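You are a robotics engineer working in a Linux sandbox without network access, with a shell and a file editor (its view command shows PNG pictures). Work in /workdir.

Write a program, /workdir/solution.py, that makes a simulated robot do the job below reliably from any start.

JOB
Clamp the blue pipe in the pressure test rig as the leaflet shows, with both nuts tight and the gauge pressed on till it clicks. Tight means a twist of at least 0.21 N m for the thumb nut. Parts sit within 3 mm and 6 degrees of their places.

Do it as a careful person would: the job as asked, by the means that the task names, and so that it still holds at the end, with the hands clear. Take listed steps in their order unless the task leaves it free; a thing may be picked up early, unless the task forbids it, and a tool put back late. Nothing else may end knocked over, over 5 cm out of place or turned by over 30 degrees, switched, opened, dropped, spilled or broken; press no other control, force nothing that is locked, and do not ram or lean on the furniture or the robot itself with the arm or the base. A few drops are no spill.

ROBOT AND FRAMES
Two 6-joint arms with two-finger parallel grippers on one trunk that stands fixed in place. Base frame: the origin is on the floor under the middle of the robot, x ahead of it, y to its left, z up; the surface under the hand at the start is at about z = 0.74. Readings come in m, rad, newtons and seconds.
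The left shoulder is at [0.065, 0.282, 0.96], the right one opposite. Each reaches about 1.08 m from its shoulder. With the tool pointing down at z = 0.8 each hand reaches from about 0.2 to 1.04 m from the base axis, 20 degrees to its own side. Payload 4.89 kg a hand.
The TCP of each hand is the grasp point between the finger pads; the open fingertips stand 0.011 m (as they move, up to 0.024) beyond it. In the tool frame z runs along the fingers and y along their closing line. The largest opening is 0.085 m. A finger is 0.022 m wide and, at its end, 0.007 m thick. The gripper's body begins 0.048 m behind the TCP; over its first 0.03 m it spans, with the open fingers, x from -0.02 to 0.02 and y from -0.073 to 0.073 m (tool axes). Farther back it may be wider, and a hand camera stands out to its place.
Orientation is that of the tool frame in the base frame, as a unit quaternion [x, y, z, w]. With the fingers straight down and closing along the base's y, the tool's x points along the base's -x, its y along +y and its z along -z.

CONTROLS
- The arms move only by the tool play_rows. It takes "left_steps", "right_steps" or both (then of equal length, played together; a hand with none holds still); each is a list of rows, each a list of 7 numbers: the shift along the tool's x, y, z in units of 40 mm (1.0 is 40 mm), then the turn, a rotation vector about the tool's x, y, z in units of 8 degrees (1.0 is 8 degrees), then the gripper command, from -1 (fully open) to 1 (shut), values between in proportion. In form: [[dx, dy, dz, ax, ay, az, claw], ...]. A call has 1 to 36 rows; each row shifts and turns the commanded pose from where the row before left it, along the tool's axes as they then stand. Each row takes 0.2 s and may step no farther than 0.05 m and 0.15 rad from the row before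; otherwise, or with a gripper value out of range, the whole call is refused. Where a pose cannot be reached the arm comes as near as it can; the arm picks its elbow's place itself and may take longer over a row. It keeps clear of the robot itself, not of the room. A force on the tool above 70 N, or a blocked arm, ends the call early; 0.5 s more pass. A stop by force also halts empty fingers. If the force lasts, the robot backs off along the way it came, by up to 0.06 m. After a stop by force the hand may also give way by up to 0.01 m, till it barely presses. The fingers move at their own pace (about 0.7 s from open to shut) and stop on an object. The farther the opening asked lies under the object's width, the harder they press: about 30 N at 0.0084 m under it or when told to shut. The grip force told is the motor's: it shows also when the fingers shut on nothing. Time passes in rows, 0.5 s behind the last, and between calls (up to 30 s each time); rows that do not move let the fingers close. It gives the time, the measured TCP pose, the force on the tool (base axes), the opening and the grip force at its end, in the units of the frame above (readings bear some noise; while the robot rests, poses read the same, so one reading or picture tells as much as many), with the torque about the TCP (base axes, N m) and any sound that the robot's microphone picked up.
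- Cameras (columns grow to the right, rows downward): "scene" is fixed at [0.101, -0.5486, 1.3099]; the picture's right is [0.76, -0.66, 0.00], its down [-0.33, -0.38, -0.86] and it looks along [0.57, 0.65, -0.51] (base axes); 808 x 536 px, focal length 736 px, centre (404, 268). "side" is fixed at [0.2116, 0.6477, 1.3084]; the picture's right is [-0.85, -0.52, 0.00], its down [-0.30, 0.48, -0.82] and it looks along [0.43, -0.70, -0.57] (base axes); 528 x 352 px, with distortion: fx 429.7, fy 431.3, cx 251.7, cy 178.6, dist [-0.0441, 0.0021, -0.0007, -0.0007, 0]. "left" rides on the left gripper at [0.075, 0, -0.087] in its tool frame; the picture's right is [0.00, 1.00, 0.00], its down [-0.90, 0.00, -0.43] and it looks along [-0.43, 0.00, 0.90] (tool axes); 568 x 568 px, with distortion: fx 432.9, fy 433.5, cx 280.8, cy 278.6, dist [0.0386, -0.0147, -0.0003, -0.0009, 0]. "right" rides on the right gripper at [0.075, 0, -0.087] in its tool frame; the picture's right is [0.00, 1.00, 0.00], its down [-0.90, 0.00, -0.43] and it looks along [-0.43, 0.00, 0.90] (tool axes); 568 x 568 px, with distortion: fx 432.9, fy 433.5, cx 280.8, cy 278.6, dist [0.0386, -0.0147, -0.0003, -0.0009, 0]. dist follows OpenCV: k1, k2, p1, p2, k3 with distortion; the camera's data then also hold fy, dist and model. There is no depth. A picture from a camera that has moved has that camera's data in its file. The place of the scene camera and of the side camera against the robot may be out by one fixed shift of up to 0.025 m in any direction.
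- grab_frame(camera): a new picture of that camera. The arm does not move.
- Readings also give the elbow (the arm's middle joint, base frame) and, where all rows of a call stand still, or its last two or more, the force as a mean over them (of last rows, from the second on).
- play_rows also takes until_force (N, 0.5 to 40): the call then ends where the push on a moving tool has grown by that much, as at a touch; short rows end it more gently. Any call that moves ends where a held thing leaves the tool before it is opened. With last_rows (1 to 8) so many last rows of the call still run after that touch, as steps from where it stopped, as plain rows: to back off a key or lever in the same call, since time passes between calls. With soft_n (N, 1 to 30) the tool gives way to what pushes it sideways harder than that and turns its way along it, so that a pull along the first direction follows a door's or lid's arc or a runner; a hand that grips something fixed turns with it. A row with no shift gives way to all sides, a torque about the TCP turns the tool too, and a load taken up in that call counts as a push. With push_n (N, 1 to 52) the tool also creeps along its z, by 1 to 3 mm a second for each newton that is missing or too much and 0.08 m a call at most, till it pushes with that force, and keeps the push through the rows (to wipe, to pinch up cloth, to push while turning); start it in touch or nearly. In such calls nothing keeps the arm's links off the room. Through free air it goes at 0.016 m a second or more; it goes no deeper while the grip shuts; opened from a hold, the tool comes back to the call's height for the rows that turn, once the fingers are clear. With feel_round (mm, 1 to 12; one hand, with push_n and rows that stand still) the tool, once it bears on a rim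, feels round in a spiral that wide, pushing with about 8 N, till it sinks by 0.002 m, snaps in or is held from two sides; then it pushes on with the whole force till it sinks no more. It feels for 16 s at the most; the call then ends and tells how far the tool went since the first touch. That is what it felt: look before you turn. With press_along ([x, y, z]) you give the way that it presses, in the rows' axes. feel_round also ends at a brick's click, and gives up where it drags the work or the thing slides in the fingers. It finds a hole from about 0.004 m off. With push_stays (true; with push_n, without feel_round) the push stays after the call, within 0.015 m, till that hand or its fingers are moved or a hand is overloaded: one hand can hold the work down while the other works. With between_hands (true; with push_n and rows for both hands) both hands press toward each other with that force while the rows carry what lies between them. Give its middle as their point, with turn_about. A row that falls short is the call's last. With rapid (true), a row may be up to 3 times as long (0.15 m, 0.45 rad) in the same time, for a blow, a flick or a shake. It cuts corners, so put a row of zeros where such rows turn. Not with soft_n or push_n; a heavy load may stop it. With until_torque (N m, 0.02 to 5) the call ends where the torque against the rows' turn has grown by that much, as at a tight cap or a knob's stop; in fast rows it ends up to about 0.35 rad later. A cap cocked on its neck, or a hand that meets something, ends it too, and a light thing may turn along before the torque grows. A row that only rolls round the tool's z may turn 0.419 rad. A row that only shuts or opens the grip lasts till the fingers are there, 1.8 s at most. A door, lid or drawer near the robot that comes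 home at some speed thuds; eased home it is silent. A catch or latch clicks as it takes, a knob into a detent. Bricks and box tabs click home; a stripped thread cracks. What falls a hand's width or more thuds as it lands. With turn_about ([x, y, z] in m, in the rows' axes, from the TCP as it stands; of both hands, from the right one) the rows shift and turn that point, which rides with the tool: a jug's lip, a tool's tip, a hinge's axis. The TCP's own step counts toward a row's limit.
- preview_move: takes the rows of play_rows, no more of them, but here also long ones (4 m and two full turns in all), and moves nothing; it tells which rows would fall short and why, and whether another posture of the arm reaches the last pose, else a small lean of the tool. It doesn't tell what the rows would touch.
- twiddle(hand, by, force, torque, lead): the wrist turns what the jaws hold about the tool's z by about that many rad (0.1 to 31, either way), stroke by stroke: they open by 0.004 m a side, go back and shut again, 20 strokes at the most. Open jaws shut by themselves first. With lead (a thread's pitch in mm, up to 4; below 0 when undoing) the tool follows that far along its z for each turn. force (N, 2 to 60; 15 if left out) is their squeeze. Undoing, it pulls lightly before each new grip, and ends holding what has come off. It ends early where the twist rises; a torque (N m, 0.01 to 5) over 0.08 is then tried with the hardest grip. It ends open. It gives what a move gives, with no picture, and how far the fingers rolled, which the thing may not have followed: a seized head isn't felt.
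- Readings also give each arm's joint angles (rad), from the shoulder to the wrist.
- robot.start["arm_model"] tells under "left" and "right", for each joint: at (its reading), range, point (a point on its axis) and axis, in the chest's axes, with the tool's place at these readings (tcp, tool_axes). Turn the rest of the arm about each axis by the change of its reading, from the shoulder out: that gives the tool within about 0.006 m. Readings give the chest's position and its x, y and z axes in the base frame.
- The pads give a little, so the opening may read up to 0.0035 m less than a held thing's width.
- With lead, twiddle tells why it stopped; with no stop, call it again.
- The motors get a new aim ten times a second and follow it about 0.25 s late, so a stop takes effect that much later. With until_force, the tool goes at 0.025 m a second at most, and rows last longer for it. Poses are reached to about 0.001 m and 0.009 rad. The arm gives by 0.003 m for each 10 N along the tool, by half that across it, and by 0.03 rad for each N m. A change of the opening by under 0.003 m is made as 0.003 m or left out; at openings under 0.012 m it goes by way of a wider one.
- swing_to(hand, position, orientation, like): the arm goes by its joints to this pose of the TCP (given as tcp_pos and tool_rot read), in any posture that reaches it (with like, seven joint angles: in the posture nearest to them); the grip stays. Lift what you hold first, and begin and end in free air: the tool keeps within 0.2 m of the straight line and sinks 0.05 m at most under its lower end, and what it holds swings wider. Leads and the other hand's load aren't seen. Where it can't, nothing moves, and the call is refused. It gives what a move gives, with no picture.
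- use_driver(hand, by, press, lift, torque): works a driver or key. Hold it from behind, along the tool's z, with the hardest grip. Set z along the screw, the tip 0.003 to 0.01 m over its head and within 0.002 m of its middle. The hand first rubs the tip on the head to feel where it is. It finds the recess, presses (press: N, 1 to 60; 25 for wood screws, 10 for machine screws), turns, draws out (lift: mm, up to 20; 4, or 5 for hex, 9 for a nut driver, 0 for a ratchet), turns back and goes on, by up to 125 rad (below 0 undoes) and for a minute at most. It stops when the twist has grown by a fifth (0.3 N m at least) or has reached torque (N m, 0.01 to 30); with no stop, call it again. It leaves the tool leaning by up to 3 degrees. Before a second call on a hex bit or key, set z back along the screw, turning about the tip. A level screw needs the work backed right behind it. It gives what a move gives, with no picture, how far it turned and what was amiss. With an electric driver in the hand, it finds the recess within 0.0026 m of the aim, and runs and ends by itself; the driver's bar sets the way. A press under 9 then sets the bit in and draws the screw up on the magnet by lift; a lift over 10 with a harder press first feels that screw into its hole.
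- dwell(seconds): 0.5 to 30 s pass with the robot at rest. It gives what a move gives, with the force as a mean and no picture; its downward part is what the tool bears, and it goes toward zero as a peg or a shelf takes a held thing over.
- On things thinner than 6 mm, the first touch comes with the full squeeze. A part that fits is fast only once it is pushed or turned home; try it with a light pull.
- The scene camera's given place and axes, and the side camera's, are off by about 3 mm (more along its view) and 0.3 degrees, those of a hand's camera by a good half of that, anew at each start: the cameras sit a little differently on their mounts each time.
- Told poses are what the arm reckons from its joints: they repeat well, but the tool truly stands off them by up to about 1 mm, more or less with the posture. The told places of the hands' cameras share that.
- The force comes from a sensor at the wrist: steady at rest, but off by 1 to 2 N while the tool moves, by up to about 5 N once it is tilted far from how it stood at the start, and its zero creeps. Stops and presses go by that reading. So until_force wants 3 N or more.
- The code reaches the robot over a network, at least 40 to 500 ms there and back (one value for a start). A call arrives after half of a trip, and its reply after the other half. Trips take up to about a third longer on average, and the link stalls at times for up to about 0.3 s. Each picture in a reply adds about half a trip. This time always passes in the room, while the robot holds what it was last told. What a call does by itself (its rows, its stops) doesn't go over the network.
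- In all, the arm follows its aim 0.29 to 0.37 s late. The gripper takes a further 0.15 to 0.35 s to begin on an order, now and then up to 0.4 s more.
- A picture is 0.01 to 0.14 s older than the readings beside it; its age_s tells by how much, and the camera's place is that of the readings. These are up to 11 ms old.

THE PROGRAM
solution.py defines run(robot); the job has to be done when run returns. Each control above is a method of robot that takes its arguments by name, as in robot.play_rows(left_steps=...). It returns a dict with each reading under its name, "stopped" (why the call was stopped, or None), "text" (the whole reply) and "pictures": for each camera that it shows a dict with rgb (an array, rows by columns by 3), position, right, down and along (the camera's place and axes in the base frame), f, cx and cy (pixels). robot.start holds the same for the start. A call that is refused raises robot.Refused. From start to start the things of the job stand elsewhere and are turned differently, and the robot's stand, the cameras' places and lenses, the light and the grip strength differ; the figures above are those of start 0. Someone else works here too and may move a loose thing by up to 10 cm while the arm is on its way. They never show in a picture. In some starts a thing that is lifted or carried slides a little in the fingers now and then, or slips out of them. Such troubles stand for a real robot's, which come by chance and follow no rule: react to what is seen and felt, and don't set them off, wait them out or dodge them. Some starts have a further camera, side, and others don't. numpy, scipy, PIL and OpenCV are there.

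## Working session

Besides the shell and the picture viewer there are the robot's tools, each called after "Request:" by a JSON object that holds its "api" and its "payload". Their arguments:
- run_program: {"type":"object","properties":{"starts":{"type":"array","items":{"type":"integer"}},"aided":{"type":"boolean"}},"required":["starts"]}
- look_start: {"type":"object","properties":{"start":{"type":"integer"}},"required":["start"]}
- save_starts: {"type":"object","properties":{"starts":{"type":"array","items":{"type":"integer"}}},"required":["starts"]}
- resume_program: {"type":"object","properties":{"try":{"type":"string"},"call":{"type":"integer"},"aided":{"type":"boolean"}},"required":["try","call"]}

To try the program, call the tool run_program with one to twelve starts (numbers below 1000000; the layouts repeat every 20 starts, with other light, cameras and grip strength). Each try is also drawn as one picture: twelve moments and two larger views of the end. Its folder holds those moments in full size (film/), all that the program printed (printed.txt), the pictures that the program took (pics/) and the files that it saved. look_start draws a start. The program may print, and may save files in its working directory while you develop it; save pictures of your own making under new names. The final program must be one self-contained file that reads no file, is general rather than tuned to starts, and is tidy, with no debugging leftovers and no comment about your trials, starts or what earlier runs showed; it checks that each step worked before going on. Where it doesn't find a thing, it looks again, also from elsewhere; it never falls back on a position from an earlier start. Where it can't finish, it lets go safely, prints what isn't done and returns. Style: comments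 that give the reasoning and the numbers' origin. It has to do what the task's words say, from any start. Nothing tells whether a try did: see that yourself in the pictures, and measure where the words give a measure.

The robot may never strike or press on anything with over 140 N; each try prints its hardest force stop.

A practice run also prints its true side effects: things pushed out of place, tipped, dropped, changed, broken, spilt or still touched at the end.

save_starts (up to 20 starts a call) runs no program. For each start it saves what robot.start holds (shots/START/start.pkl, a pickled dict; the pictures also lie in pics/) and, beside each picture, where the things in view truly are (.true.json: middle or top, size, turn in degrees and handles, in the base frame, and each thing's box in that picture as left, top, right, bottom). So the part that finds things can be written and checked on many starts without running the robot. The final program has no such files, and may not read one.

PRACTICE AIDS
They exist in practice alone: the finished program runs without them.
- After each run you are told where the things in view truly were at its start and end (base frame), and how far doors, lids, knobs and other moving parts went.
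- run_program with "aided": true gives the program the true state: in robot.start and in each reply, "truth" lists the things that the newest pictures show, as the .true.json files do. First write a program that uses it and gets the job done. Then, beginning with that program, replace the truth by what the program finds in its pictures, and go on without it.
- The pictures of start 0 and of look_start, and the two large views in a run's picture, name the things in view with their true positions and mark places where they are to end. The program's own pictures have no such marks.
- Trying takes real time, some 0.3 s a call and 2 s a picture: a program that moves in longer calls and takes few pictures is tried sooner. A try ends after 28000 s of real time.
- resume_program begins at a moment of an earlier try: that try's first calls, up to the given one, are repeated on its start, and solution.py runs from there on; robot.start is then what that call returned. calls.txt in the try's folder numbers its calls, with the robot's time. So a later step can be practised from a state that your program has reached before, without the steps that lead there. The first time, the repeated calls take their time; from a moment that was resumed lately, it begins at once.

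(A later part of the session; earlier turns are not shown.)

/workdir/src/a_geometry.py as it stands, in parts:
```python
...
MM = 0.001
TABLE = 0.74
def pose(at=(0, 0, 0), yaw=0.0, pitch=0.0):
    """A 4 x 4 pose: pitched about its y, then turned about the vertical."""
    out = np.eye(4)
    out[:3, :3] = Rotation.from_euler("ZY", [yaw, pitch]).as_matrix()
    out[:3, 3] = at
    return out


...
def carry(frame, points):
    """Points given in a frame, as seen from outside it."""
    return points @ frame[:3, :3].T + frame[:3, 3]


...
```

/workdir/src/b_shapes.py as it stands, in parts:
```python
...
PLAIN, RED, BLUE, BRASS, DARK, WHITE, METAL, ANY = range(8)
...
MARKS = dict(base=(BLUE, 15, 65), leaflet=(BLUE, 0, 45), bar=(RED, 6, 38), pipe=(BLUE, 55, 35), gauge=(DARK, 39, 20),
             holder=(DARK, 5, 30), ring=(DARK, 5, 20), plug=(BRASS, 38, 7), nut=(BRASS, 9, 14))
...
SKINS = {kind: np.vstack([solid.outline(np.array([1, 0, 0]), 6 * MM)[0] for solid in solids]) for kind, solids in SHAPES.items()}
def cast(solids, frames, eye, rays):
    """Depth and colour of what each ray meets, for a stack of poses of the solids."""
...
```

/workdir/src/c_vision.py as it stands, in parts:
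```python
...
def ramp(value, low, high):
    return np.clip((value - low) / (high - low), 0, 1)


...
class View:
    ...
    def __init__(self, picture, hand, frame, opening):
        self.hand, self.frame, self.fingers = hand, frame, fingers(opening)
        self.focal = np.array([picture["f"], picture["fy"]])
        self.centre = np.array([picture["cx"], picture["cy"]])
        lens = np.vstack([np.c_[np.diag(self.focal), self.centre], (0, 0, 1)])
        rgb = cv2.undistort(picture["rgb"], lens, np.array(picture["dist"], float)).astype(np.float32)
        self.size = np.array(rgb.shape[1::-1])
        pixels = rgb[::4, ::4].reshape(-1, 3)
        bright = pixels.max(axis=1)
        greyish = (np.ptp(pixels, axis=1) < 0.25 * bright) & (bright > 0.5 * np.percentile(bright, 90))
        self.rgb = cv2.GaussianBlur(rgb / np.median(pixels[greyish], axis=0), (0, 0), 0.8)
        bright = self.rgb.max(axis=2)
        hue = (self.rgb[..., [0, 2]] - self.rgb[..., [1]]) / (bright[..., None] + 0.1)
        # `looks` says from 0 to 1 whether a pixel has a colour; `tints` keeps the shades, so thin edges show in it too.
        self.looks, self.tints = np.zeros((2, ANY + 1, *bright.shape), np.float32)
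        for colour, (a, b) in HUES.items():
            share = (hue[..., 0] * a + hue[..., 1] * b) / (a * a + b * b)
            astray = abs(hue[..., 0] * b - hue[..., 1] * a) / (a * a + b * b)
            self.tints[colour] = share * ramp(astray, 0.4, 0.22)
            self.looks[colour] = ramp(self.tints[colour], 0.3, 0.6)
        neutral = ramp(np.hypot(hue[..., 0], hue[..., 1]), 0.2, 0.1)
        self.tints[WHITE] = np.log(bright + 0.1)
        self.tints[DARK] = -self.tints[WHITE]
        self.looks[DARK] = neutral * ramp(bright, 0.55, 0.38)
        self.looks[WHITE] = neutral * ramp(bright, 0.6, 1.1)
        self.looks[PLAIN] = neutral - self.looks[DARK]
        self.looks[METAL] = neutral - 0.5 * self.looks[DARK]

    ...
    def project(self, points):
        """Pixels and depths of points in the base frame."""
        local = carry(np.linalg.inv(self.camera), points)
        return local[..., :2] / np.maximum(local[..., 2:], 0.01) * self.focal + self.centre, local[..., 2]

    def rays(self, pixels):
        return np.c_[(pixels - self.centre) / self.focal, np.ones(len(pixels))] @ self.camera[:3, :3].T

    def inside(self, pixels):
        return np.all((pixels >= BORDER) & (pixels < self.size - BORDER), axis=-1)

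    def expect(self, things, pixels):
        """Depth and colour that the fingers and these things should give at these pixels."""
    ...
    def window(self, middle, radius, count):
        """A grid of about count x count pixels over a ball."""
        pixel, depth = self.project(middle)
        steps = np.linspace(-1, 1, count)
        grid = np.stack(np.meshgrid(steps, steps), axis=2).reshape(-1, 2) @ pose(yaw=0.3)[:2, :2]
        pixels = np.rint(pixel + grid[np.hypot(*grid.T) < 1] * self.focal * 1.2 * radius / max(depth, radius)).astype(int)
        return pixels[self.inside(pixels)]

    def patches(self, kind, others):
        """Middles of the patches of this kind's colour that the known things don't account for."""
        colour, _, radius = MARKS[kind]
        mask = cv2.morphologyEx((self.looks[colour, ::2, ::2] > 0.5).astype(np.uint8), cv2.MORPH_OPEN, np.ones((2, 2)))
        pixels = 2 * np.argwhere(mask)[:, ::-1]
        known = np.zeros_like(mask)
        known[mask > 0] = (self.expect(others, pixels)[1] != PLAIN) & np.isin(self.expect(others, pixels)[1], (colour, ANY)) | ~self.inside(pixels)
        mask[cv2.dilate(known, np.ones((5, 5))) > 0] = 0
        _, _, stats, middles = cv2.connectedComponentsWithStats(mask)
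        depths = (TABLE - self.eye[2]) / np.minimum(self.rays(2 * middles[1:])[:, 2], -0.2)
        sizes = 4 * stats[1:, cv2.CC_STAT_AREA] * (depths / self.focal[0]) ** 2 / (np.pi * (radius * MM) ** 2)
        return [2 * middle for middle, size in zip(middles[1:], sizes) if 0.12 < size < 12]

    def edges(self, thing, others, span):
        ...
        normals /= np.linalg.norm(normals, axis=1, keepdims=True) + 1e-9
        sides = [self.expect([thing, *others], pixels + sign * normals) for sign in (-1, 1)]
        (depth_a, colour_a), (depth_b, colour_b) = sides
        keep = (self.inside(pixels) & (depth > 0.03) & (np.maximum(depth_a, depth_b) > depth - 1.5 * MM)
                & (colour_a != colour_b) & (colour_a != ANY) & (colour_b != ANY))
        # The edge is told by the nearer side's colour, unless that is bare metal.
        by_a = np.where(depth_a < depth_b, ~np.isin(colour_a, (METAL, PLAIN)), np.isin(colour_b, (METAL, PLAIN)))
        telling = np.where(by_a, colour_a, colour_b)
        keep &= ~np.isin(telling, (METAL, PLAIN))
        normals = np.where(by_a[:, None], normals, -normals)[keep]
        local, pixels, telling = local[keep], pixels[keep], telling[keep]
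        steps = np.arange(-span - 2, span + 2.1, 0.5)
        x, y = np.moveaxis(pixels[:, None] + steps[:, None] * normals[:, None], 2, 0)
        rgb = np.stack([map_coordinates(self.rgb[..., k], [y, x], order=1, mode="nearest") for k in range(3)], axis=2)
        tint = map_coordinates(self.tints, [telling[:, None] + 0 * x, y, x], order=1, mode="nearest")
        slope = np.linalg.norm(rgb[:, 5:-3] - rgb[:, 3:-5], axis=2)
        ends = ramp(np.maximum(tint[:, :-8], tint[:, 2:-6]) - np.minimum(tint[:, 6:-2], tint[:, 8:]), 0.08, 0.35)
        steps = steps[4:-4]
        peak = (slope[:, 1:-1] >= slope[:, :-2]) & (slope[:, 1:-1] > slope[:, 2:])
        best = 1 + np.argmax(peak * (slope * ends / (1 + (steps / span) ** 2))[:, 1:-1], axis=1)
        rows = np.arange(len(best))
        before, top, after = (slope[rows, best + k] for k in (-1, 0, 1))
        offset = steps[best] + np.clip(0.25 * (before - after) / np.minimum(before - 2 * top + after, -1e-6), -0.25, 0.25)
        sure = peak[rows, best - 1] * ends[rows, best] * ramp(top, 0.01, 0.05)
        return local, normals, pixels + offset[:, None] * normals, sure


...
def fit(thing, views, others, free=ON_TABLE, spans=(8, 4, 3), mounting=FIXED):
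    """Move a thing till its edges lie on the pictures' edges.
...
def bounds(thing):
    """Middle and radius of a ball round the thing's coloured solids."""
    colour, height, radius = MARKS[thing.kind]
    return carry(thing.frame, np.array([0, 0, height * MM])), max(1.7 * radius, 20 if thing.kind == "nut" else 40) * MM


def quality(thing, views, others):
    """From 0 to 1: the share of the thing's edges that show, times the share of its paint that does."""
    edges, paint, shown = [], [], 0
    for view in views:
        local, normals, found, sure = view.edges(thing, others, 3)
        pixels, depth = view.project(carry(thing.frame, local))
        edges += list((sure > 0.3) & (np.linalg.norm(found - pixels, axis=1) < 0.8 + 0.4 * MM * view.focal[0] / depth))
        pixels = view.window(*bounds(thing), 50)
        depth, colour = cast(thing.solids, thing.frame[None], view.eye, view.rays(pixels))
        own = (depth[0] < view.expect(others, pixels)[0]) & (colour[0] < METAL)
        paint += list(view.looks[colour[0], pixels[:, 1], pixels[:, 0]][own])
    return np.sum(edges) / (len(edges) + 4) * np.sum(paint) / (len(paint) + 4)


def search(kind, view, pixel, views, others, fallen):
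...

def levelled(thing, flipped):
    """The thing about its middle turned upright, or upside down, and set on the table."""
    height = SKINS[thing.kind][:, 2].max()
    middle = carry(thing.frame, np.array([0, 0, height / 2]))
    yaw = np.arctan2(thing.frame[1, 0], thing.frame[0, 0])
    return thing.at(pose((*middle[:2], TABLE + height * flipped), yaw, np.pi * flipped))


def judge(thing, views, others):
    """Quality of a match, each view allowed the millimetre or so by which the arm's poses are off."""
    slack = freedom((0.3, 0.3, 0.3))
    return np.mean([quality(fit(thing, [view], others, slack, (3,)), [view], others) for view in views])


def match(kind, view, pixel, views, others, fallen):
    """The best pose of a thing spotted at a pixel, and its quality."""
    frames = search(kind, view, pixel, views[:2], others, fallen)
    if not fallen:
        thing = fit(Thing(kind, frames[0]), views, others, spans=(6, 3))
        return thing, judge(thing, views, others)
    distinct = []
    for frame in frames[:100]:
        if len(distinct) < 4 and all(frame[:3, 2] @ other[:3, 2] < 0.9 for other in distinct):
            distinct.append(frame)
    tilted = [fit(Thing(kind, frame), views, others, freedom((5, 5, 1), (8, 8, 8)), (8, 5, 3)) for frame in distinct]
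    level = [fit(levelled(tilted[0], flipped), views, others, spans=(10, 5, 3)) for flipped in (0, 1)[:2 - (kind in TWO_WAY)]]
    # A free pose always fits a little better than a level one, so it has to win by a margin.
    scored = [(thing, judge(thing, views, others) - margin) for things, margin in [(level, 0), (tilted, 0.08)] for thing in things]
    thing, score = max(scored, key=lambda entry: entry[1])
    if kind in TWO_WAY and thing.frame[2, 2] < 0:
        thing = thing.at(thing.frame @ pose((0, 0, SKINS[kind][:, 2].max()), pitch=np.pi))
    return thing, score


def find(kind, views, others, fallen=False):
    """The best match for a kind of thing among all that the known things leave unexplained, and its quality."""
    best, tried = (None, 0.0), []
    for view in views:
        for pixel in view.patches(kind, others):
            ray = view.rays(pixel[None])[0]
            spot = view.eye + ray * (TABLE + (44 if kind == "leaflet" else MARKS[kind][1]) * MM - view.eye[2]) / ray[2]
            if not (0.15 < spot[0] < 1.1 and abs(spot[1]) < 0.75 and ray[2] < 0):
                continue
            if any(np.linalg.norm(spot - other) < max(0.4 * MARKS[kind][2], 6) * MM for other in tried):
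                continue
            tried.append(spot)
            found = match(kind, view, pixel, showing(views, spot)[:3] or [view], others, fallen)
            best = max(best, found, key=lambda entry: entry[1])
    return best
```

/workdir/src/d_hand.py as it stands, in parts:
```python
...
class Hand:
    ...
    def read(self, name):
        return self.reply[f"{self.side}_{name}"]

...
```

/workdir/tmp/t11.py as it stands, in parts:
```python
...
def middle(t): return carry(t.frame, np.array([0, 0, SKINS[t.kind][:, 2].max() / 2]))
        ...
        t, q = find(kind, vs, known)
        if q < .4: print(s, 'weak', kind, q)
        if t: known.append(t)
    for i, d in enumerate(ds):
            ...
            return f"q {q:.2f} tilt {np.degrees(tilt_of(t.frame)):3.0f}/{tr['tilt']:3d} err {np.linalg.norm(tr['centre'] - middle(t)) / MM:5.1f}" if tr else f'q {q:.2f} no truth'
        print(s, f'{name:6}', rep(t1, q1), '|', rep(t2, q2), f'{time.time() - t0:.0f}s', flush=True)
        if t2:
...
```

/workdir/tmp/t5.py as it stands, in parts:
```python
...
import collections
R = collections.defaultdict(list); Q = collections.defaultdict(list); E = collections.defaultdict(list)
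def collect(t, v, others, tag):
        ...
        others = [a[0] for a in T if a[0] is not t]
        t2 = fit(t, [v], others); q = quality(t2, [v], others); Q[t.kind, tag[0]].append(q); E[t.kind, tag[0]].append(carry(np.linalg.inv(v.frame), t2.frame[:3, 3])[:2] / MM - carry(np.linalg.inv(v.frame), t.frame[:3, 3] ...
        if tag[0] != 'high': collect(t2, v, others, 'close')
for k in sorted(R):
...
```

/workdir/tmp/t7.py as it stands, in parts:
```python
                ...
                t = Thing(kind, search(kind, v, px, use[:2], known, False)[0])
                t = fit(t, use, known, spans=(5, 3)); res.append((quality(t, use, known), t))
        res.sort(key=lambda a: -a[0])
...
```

View /workdir/tmp/a.png

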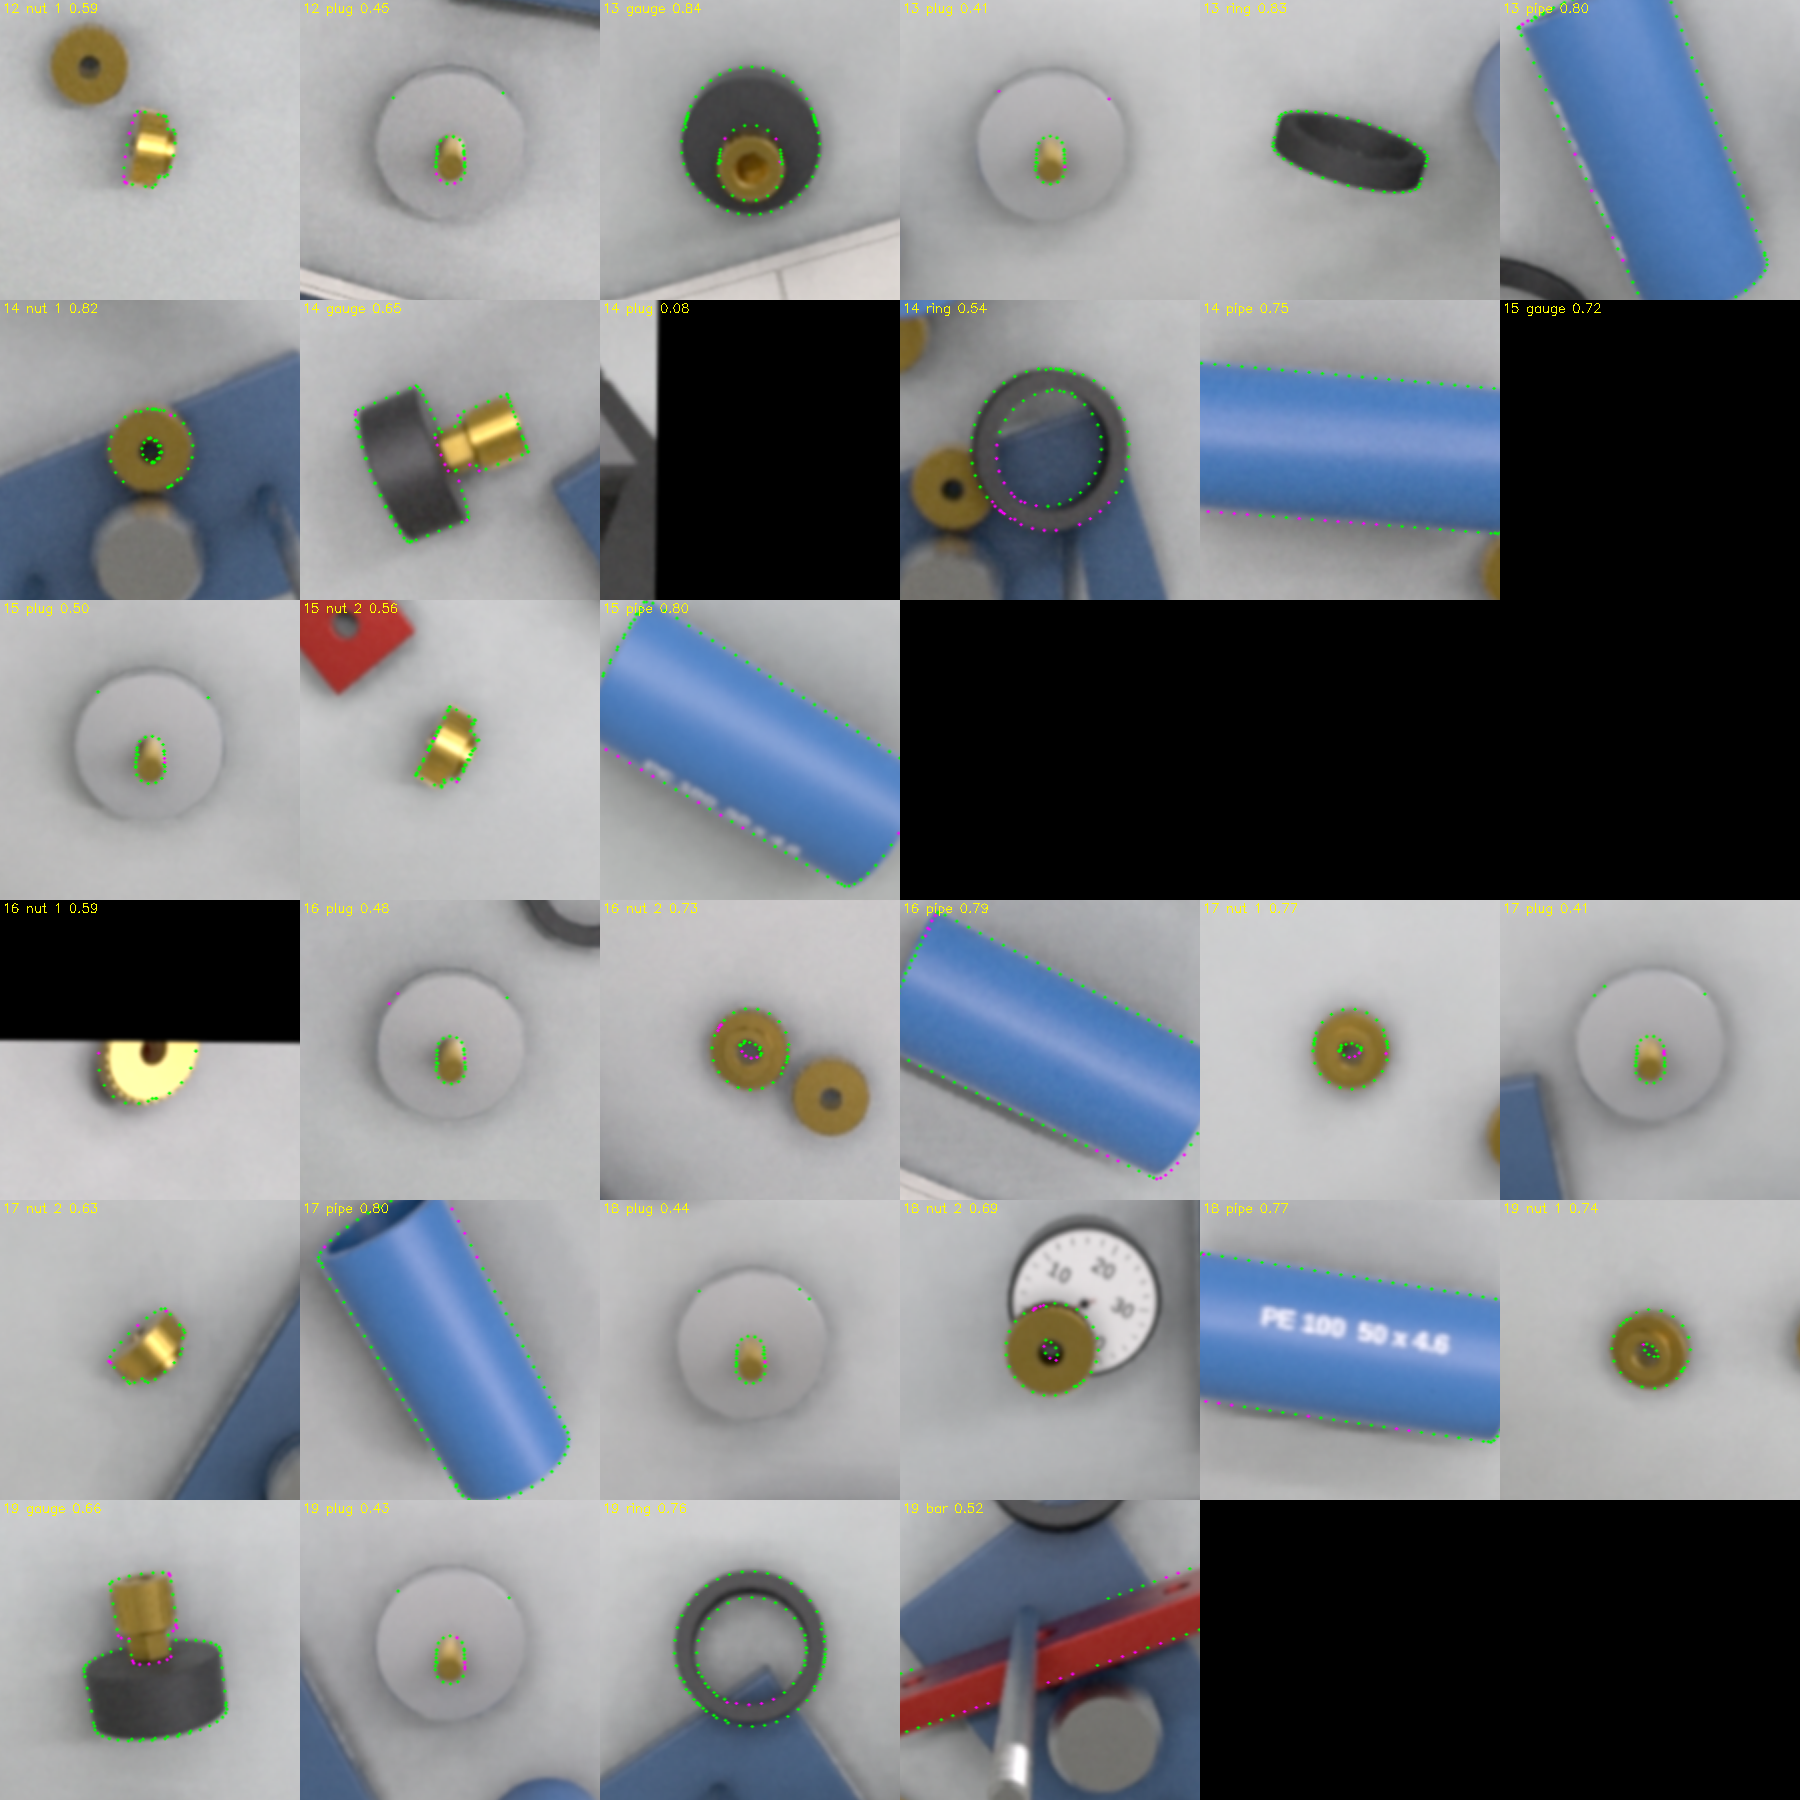

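```bash
cd /workdir; python3 - <<'EOF'
s = open('src/c_vision.py').read()
s = s.replace('''        self.looks[PLAIN] = neutral - self.looks[DARK]
''', '''        around = cv2.medianBlur(np.clip(100 * bright[::8, ::8], 0, 255).astype(np.uint8), 21)
        around = cv2.resize(around, bright.shape[::-1]) / 100
        self.looks[PLAIN] = (neutral - self.looks[DARK]) * ramp(bright / (around + 0.01), 1.25, 1.1)
''')
a = s.index("        colour, _, radius = MARKS[kind]"); b = s.index("        _, _, stats, middles")
s = s[:a] + '''        colours, _, radius = MARKS[kind]
        mask = self.looks[colours, ::2, ::2].max(axis=0) - self.looks[PLAIN, ::2, ::2] > 0.4
        mask = cv2.morphologyEx(mask.astype(np.uint8), cv2.MORPH_OPEN, np.ones((2, 2)))
        pixels = 2 * np.argwhere(mask)[:, ::-1]
        known = np.zeros_like(mask)
        known[mask > 0] = np.isin(self.expect(others, pixels)[1], [*colours, ANY]) | ~self.inside(pixels)
        mask[cv2.dilate(known, np.ones((5, 5))) > 0] = 0
''' + s[b:]
s = s.replace("        keep &= ~np.isin(telling, (METAL, PLAIN))\n", "")
s = s.replace("        steps = steps[4:-4]\n", "        ends[np.isin(telling, (METAL, PLAIN))] = 0.7\n        steps = steps[4:-4]\n")
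s = s.replace("ramp(top, 0.01, 0.05)", "ramp(top, 0.01, 0.04)")
s = s.replace('''    edges, paint, shown = [], [], 0
    for view in views:
        local, normals, found, sure = view.edges(thing, others, 3)
        pixels, depth = view.project(carry(thing.frame, local))
        edges += list((sure > 0.3) & (np.linalg.norm(found - pixels, axis=1) < 0.8 + 0.4 * MM * view.focal[0] / depth))
        pixels = view.window(*bounds(thing), 50)
        depth, colour = cast(thing.solids, thing.frame[None], view.eye, view.rays(pixels))
        own = (depth[0] < view.expect(others, pixels)[0]) & (colour[0] < METAL)
        paint += list(view.looks[colour[0], pixels[:, 1], pixels[:, 0]][own])
    return np.sum(edges) / (len(edges) + 4) * np.sum(paint) / (len(paint) + 4)
''', '''    local, normals, found, sure = view.edges(thing, others, 3)
    pixels, depth = view.project(carry(thing.frame, local))
    edges = (sure > 0.3) & (np.linalg.norm(found - pixels, axis=1) < 0.8 + 0.4 * MM * view.focal[0] / depth)
    pixels = view.window(*bounds(thing), 70)
    depth, colour = cast(thing.solids, thing.frame[None], view.eye, view.rays(pixels))
    own = (depth[0] < view.expect(others, pixels)[0]) & (colour[0] < METAL)
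    paint = view.looks[colour[0], pixels[:, 1], pixels[:, 0]][own]
    framed = ramp(view.inside(view.project(carry(thing.frame, SKINS[thing.kind]))[0]).mean(), 0.3, 0.8) if thing.kind != "leaflet" else 1
    return edges.sum() / (len(edges) + 4) * paint.sum() / (len(paint) + 4) * framed
''').replace("def quality(thing, views, others):", "def quality(thing, view, others):").replace("(3,)), [view], others)", "(3,)), view, others)")
s = s.replace("def levelled(thing, flipped):", "def levelled(thing, flipped, ground):").replace("pose((*middle[:2], TABLE + height * flipped)", "pose((*middle[:2], ground + height * flipped)")
s = s.replace("    level = [fit(levelled(tilted[0], flipped), views", "    ground = carry(frames[0], SKINS[kind])[:, 2].min()\n    level = [fit(levelled(tilted[0], flipped, ground), views")
s = s.replace("    scored = [(thing", "    SCORES[:] = [[round(judge(thing, views, others), 2) for thing in things] for things in (level, tilted)]\n    scored = [(thing")
s = s.replace("            best = max(best, found, key=lambda entry: entry[1])", "            if found[1] > best[1]: BEST[:] = SCORES\n            best = max(best, found, key=lambda entry: entry[1])")
s = "SCORES, BEST = [], []\n" + s
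open('src/c_vision.py', 'w').write(s)
s = open('src/b_shapes.py').read()
a = s.index("MARKS = "); b = s.index("TWO_WAY")
s = s[:a] + '''MARKS = dict(base=([BLUE], 15, 65), leaflet=([BLUE], 0, 45), bar=([RED], 6, 38), pipe=([BLUE], 55, 35),
             gauge=([DARK, WHITE], 39, 24), holder=([DARK], 5, 30), ring=([DARK], 5, 20), plug=([BRASS], 38, 7), nut=([BRASS], 9, 14))
''' + s[b:]
open('src/b_shapes.py', 'w').write(s)
EOF
sed -i "s/quality(t2, \[v\], others)/quality(t2, v, others)/" tmp/t5.py; sed -i "s/res.append((quality(t, use, known), t))/res.append((judge(t, use, known), t))/" tmp/t7.py
sed -i "s/if q < .4: print(s, 'weak', kind, q)/if q < .45: print(s, 'weak', kind, q)/; s/        if t: known.append(t)/        if q > .3: known.append(t)/; s/        print(s, f'{name:6}'/        if kind in ('nut', 'plug', 'gauge'): print(s, f'{name:6}'/; s/, flush=True)/, *[' '.join(map(str, map(float, b))) + ';' for b in BEST], flush=True)/" tmp/t11.py
python3 tmp/t11.py tmp/b.png 16 17 18 19 > tmp/o.txt 2>&1 & python3 tmp/t11.py tmp/a.png 12 13 14 15; wait; cat tmp/o.txt; python3 tmp/t7.py > tmp/o.txt & python3 tmp/t9.py thin | grep -E 'plug|thin'; wait; cat tmp/o.txt
```

```text
12 nut 1  q 0.79 tilt  85/ 90 err   1.7 | q 0.51 tilt  97/ 90 err   1.6 2s 0.08 0.14; 0.59;
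12 gauge  q 0.82 tilt   0/  0 err   0.8 | q 0.83 tilt   0/  0 err   0.7 13s 0.83 0.02; 0.83;
12 plug   q 0.46 tilt   3/  0 err   1.9 | q 0.45 tilt   3/  0 err   1.1 2s 0.43 0.0; 0.53;
13 weak plug 0.3740913953997388
13 nut 1  q 0.85 tilt 180/  0 err   0.8 | q 0.86 tilt   0/  0 err   0.4 2s 0.86 0.82; 0.75 0.8 0.75 0.74;
13 gauge  q 0.75 tilt 180/180 err   0.9 | q 0.86 tilt 180/180 err   0.1 10s 0.03 0.86; 0.86;
13 plug   q 0.51 tilt   0/  0 err   0.8 | q 0.32 tilt   3/  0 err   0.9 2s 0.3 0.0; 0.4;
13 nut 2  q 0.83 tilt 180/  0 err   1.5 | q 0.84 tilt   0/  0 err   1.0 1s 0.84 0.73; 0.71 0.74 0.77 0.77;
14 weak holder 0.3791215514635295
14 weak plug 0.35581043109372673
14 nut 1  q 0.87 tilt   0/  0 err   1.8 | q 0.80 tilt 166/  0 err   6.2 4s 0.7 0.6; 0.88 0.75 0.84 0.82;
14 gauge  q 0.56 tilt  89/ 90 err   2.5 | q 0.64 tilt  90/ 90 err   1.9 12s 0.01 0.04; 0.72;
14 plug   q 0.42 tilt   0/  0 err   1.6 | q 0.45 tilt   4/  0 err   1.4 2s 0.42 0.01; 0.53;
14 nut 2  q 0.84 tilt 180/  0 err   1.8 | q 0.68 tilt   0/  0 err   0.7 2s 0.68 0.55; 0.61 0.74 0.68;
15 nut 1  q 0.79 tilt   0/  0 err   0.8 | q 0.82 tilt   0/  0 err   1.1 3s 0.82 0.69; 0.73 0.67 0.64 0.72;
15 gauge  q 0.51 tilt   6/  0 err  11.5 | q 0.80 tilt   0/  0 err   1.1 7s 0.8 0.02; 0.79;
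15 plug   q 0.42 tilt   4/  0 err   0.6 | q 0.37 tilt   2/  0 err   1.4 2s 0.36 0.0; 0.45;
15 nut 2  q 0.82 tilt  90/ 90 err   1.6 | q 0.57 tilt  97/ 90 err   1.5 1s 0.1 0.17; 0.65;
16 weak plug 0.40885882650228517
16 nut 1  q 0.56 tilt 180/  0 err   1.6 | q 0.54 tilt 137/  0 err   8.4 1s 0.24 0.19; 0.25 0.28 0.4 0.62;
16 gauge  q 0.80 tilt   0/  0 err   1.0 | q 0.81 tilt   0/  0 err   0.6 6s 0.81 0.02; 0.81;
16 plug   q 0.47 tilt   7/  0 err   3.3 | q 0.39 tilt   0/  0 err   0.9 2s 0.39 0.0; 0.39;
16 nut 2  q 0.77 tilt 180/180 err   0.3 | q 0.75 tilt 180/180 err   0.4 3s 0.68 0.75; 0.8 0.7;
17 weak plug 0.40436295868912775
17 weak nut 0.416078438532674
17 nut 1  q 0.82 tilt 180/180 err   0.5 | q 0.78 tilt 180/180 err   0.4 1s 0.73 0.78; 0.8;
17 gauge  q 0.75 tilt   0/  0 err   1.1 | q 0.80 tilt   0/  0 err   0.6 8s 0.8 0.02; 0.8;
17 plug   q 0.37 tilt   0/  0 err   1.4 | q 0.38 tilt   3/  0 err   0.8 1s 0.32 0.0; 0.46;
17 nut 2  q 0.81 tilt  88/ 90 err   2.1 | q 0.70 tilt  89/ 90 err   2.0 2s 0.11 0.09; 0.78;
18 nut 1  q 0.85 tilt 180/  0 err   0.4 | q 0.81 tilt 180/  0 err   0.8 1s 0.8 0.81; 0.76 0.75 0.77 0.74;
18 gauge  q 0.77 tilt   0/  0 err   0.0 | q 0.80 tilt   0/  0 err   0.5 9s 0.8 0.02; 0.8;
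18 plug   q 0.42 tilt   3/  0 err   0.7 | q 0.43 tilt   3/  0 err   0.4 2s 0.35 0.0; 0.51;
18 nut 2  q 0.80 tilt 180/  0 err   1.4 | q 0.78 tilt   0/  0 err   0.5 3s 0.78 0.7; 0.66 0.67 0.72 0.68;
19 nut 1  q 0.72 tilt 180/180 err   0.4 | q 0.73 tilt 180/180 err   0.3 1s 0.55 0.73; 0.66;
19 gauge  q 0.70 tilt  89/ 90 err   2.0 | q 0.68 tilt  90/ 90 err   1.6 6s 0.01 0.04; 0.76;
19 plug   q 0.45 tilt   5/  0 err   2.5 | q 0.36 tilt   0/  0 err   1.4 3s 0.36 0.01; 0.37;
thin [ 0.14 -0.14  0.22  0.03  0.04  0.  ] [1.12 0.91 1.81 0.08 0.14 0.01]
('plug', 'all') 21 err [ 0.31  0.14 -0.59  1.25] [0.49 0.46 1.24 1.03]
('plug', 'xy') 21 err [0.43 0.13 0.   0.  ] [0.5  0.45 0.   0.  ]
('plug', 'xyz') 21 err [ 0.52  0.13 -1.1   0.  ] [0.55 0.46 1.2  0.  ]
0  bas 0.8/0.90/0.10 lea 2.9/0.73/0.06 bar 1.6/0.81/0.00 pip 0.7/0.88/0.23 gau 1.3/0.74/0.06 hol 1.7/0.76/0.17 rin 0.5/0.85/0.07 plu 0.1/0.53/0.17 nut 1.6/0.62/0.00 nut 2.1/0.59/0.00 7s
1  bas 0.6/0.76/0.20 lea 0.0/0.74/0.00 bar 0.5/0.65/0.00 pip 0.9/0.78/0.02 gau 1.1/0.73/0.05 hol 1.3/0.74/0.24 rin 1.4/0.85/0.02 plu 0.1/0.57/0.11 nut 1.0/0.67/0.14 nut 1.4/0.56/0.14 7s
2  bas 1.4/0.90/0.06 lea 2.0/0.71/0.03 bar 1.1/0.78/0.00 pip 0.5/0.79/0.01 gau 1.0/0.75/0.09 hol 1.4/0.56/0.21 rin 0.6/0.79/0.04 plu 0.9/0.54/0.09 nut 0.8/0.78/0.00 nut 0.3/0.74/0.00 7s
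3  bas 0.6/0.68/0.18 lea 4.7/0.71/0.09 bar 1.0/0.93/0.22 pip 0.8/0.80/0.25 gau 0.8/0.75/0.05 hol 1.7/0.75/0.15 rin 1.2/0.86/0.12 plu 1.3/0.48/0.10 nut 1.8/0.67/0.00 nut 2.3/0.67/0.00 7s
4  bas 0.5/0.58/0.16 lea 2.8/0.69/0.09 bar 1.4/0.77/0.00 pip 0.7/0.57/0.32 gau 1.4/0.59/0.08 hol 1.3/0.62/0.24 rin 0.6/0.65/0.10 plu 1.9/0.50/0.12 nut 2.4/0.57/0.00 nut 0.7/0.39/0.00 8s
5  bas 0.5/0.76/0.06 lea 3.8/0.71/0.21 bar 0.8/0.49/0.00 pip 0.2/0.80/0.25 gau 2.0/0.75/0.08 hol 1.4/0.59/0.18 rin 0.4/0.84/0.06 plu 0.6/0.66/0.08 nut 1.4/0.69/0.00 nut 0.4/0.67/0.00 7s
6  bas 1.0/0.73/0.22 lea 3.7/0.74/0.06 bar 1.5/0.80/0.00 pip 2.6/0.72/0.15 gau 0.9/0.73/0.07 hol 1.4/0.74/0.21 rin 3.1/0.78/0.12 plu 2.9/0.44/0.14 nut 1.9/0.60/0.18 nut 2.1/0.58/0.18 6s
7  bas 0.6/0.50/0.21 lea 3.7/0.76/0.08 bar 0.6/0.88/0.20 pip 0.4/0.70/0.29 gau 1.4/0.81/0.06 hol 1.0/0.67/0.11 rin 1.0/0.85/0.13 plu 1.4/0.58/0.16 nut 0.7/0.73/0.17 nut 0.6/0.58/0.17 6s
8  bas 0.6/0.86/0.07 lea 4.5/0.72/0.03 bar 1.1/0.67/0.00 pip 1.1/0.45/0.03 gau 1.5/0.72/0.03 hol 1.1/0.64/0.14 rin 0.2/0.81/0.09 plu 1.1/0.34/0.10 nut 1.8/0.55/0.00 nut 2.6/0.37/0.00 6s
9  bas 2.6/0.63/0.06 lea 4.8/0.72/0.03 bar 2.1/0.82/0.00 pip 0.5/0.68/0.19 gau 2.7/0.56/0.10 hol 2.4/0.74/0.14 rin 0.7/0.55/0.08 plu 3.3/0.46/0.11 nut 2.6/0.59/0.00 nut 2.1/0.55/0.00 7s
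10  bas 1.0/0.55/0.12 lea 3.8/0.60/0.06 bar 0.4/0.72/0.28 pip 0.8/0.87/0.22 gau 2.9/0.80/0.07 hol 1.2/0.48/0.23 rin 0.7/0.82/0.04 plu 0.2/0.54/0.13 nut 3.1/0.56/0.00 nut 2.0/0.56/0.00 7s
11  bas 1.0/0.47/0.14 lea 1.4/0.73/0.06 bar 1.9/0.85/0.00 pip 1.2/0.77/0.24 gau 0.5/0.60/0.06 hol 1.0/0.66/0.16 rin 0.6/0.66/0.09 plu 1.6/0.45/0.12 nut 1.8/0.77/0.00 nut 1.5/0.66/0.00 8s
```

```bash
cd /workdir; sed "s/if tag\[0\] != 'high': collect(t2, v, others, 'close')/collect(t2, v, others, tag[0]); IM.append(draw(v, [t2], others, scale=2 if tag[0] != 'high' else 4, crop=420))/; s/^R = coll/IM = []; R = coll/" tmp/t5.py > tmp/t5b.py; echo "sheet(IM[:12], 4)" >> tmp/t5b.py; python3 tmp/t5b.py plug
```

```text
('plug', 'high', '26.9', '17.3') 266 found 0.99 [-0.07  0.27  0.64]
('plug', 'high', '26.9', '24.0') 394 found 0.98 [-0.21  0.48  0.99]
('plug', 'high', '27.0', '14.0') 260 found 0.99 [0.28 0.65 1.04]
('plug', 'high', '27.0', '17.3') 278 found 0.99 [0.03 0.36 0.72]
('plug', 'high', '4.8', '24.0') 110 found 1.00 [-0.58 -0.07  0.36]
('plug', 'high', '4.8', '50.5') 114 found 1.00 [-1.21 -0.72 -0.37]
('plug', 'high', '4.8', 'side') 140 found 1.00 [-0.62 -0.14  0.12]
('plug', 'low', '26.9', '17.3') 293 found 1.00 [0.11 0.24 0.34]
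('plug', 'low', '26.9', '24.0') 445 found 0.87 [0.1  0.41 1.  ]
('plug', 'low', '26.9', 'side') 44 found 1.00 [-0.17 -0.09  0.06]
('plug', 'low', '27.0', '14.0') 297 found 0.94 [-0.15 -0.01  0.19]
('plug', 'low', '27.0', '17.3') 301 found 1.00 [0.21 0.34 0.44]
('plug', 'low', '4.8', '24.0') 79 found 1.00 [-0.15 -0.03  0.04]
('plug', 'low', '4.8', '50.5') 83 found 1.00 [-0.45 -0.24 -0.06]
('plug', 'low', '4.8', 'side') 198 found 1.00 [-0.2  -0.07  0.01]
('plug', 'round', '26.9', '17.3') 352 found 1.00 [-0.03  0.02  0.1 ]
('plug', 'round', '26.9', '24.0') 229 found 0.84 [0.71 0.93 1.14]
('plug', 'round', '26.9', 'side') 47 found 1.00 [-0.07  1.08  1.26]
('plug', 'round', '27.0', '14.0') 364 found 0.95 [-0.14 -0.05  0.09]
('plug', 'round', '27.0', '17.3') 355 found 1.00 [0.06 0.12 0.19]
('plug', 'round', '4.8', '24.0') 87 found 0.99 [0.04 0.1  0.17]
('plug', 'round', '4.8', '50.5') 89 found 1.00 [-0.3  -0.02  0.17]
('plug', 'round', '4.8', 'side') 252 found 1.00 [-0.09 -0.04 -0.  ]
('plug', 'high') 14 q [0.41 0.48] err [0.22 0.14] [0.51 0.57]
('plug', 'low') 11 q [0.58 0.69] err [ 0.19 -0.1 ] [0.42 0.44]
('plug', 'round') 11 q [0.72 0.77] err [0.28 0.03] [0.49 0.39]
```

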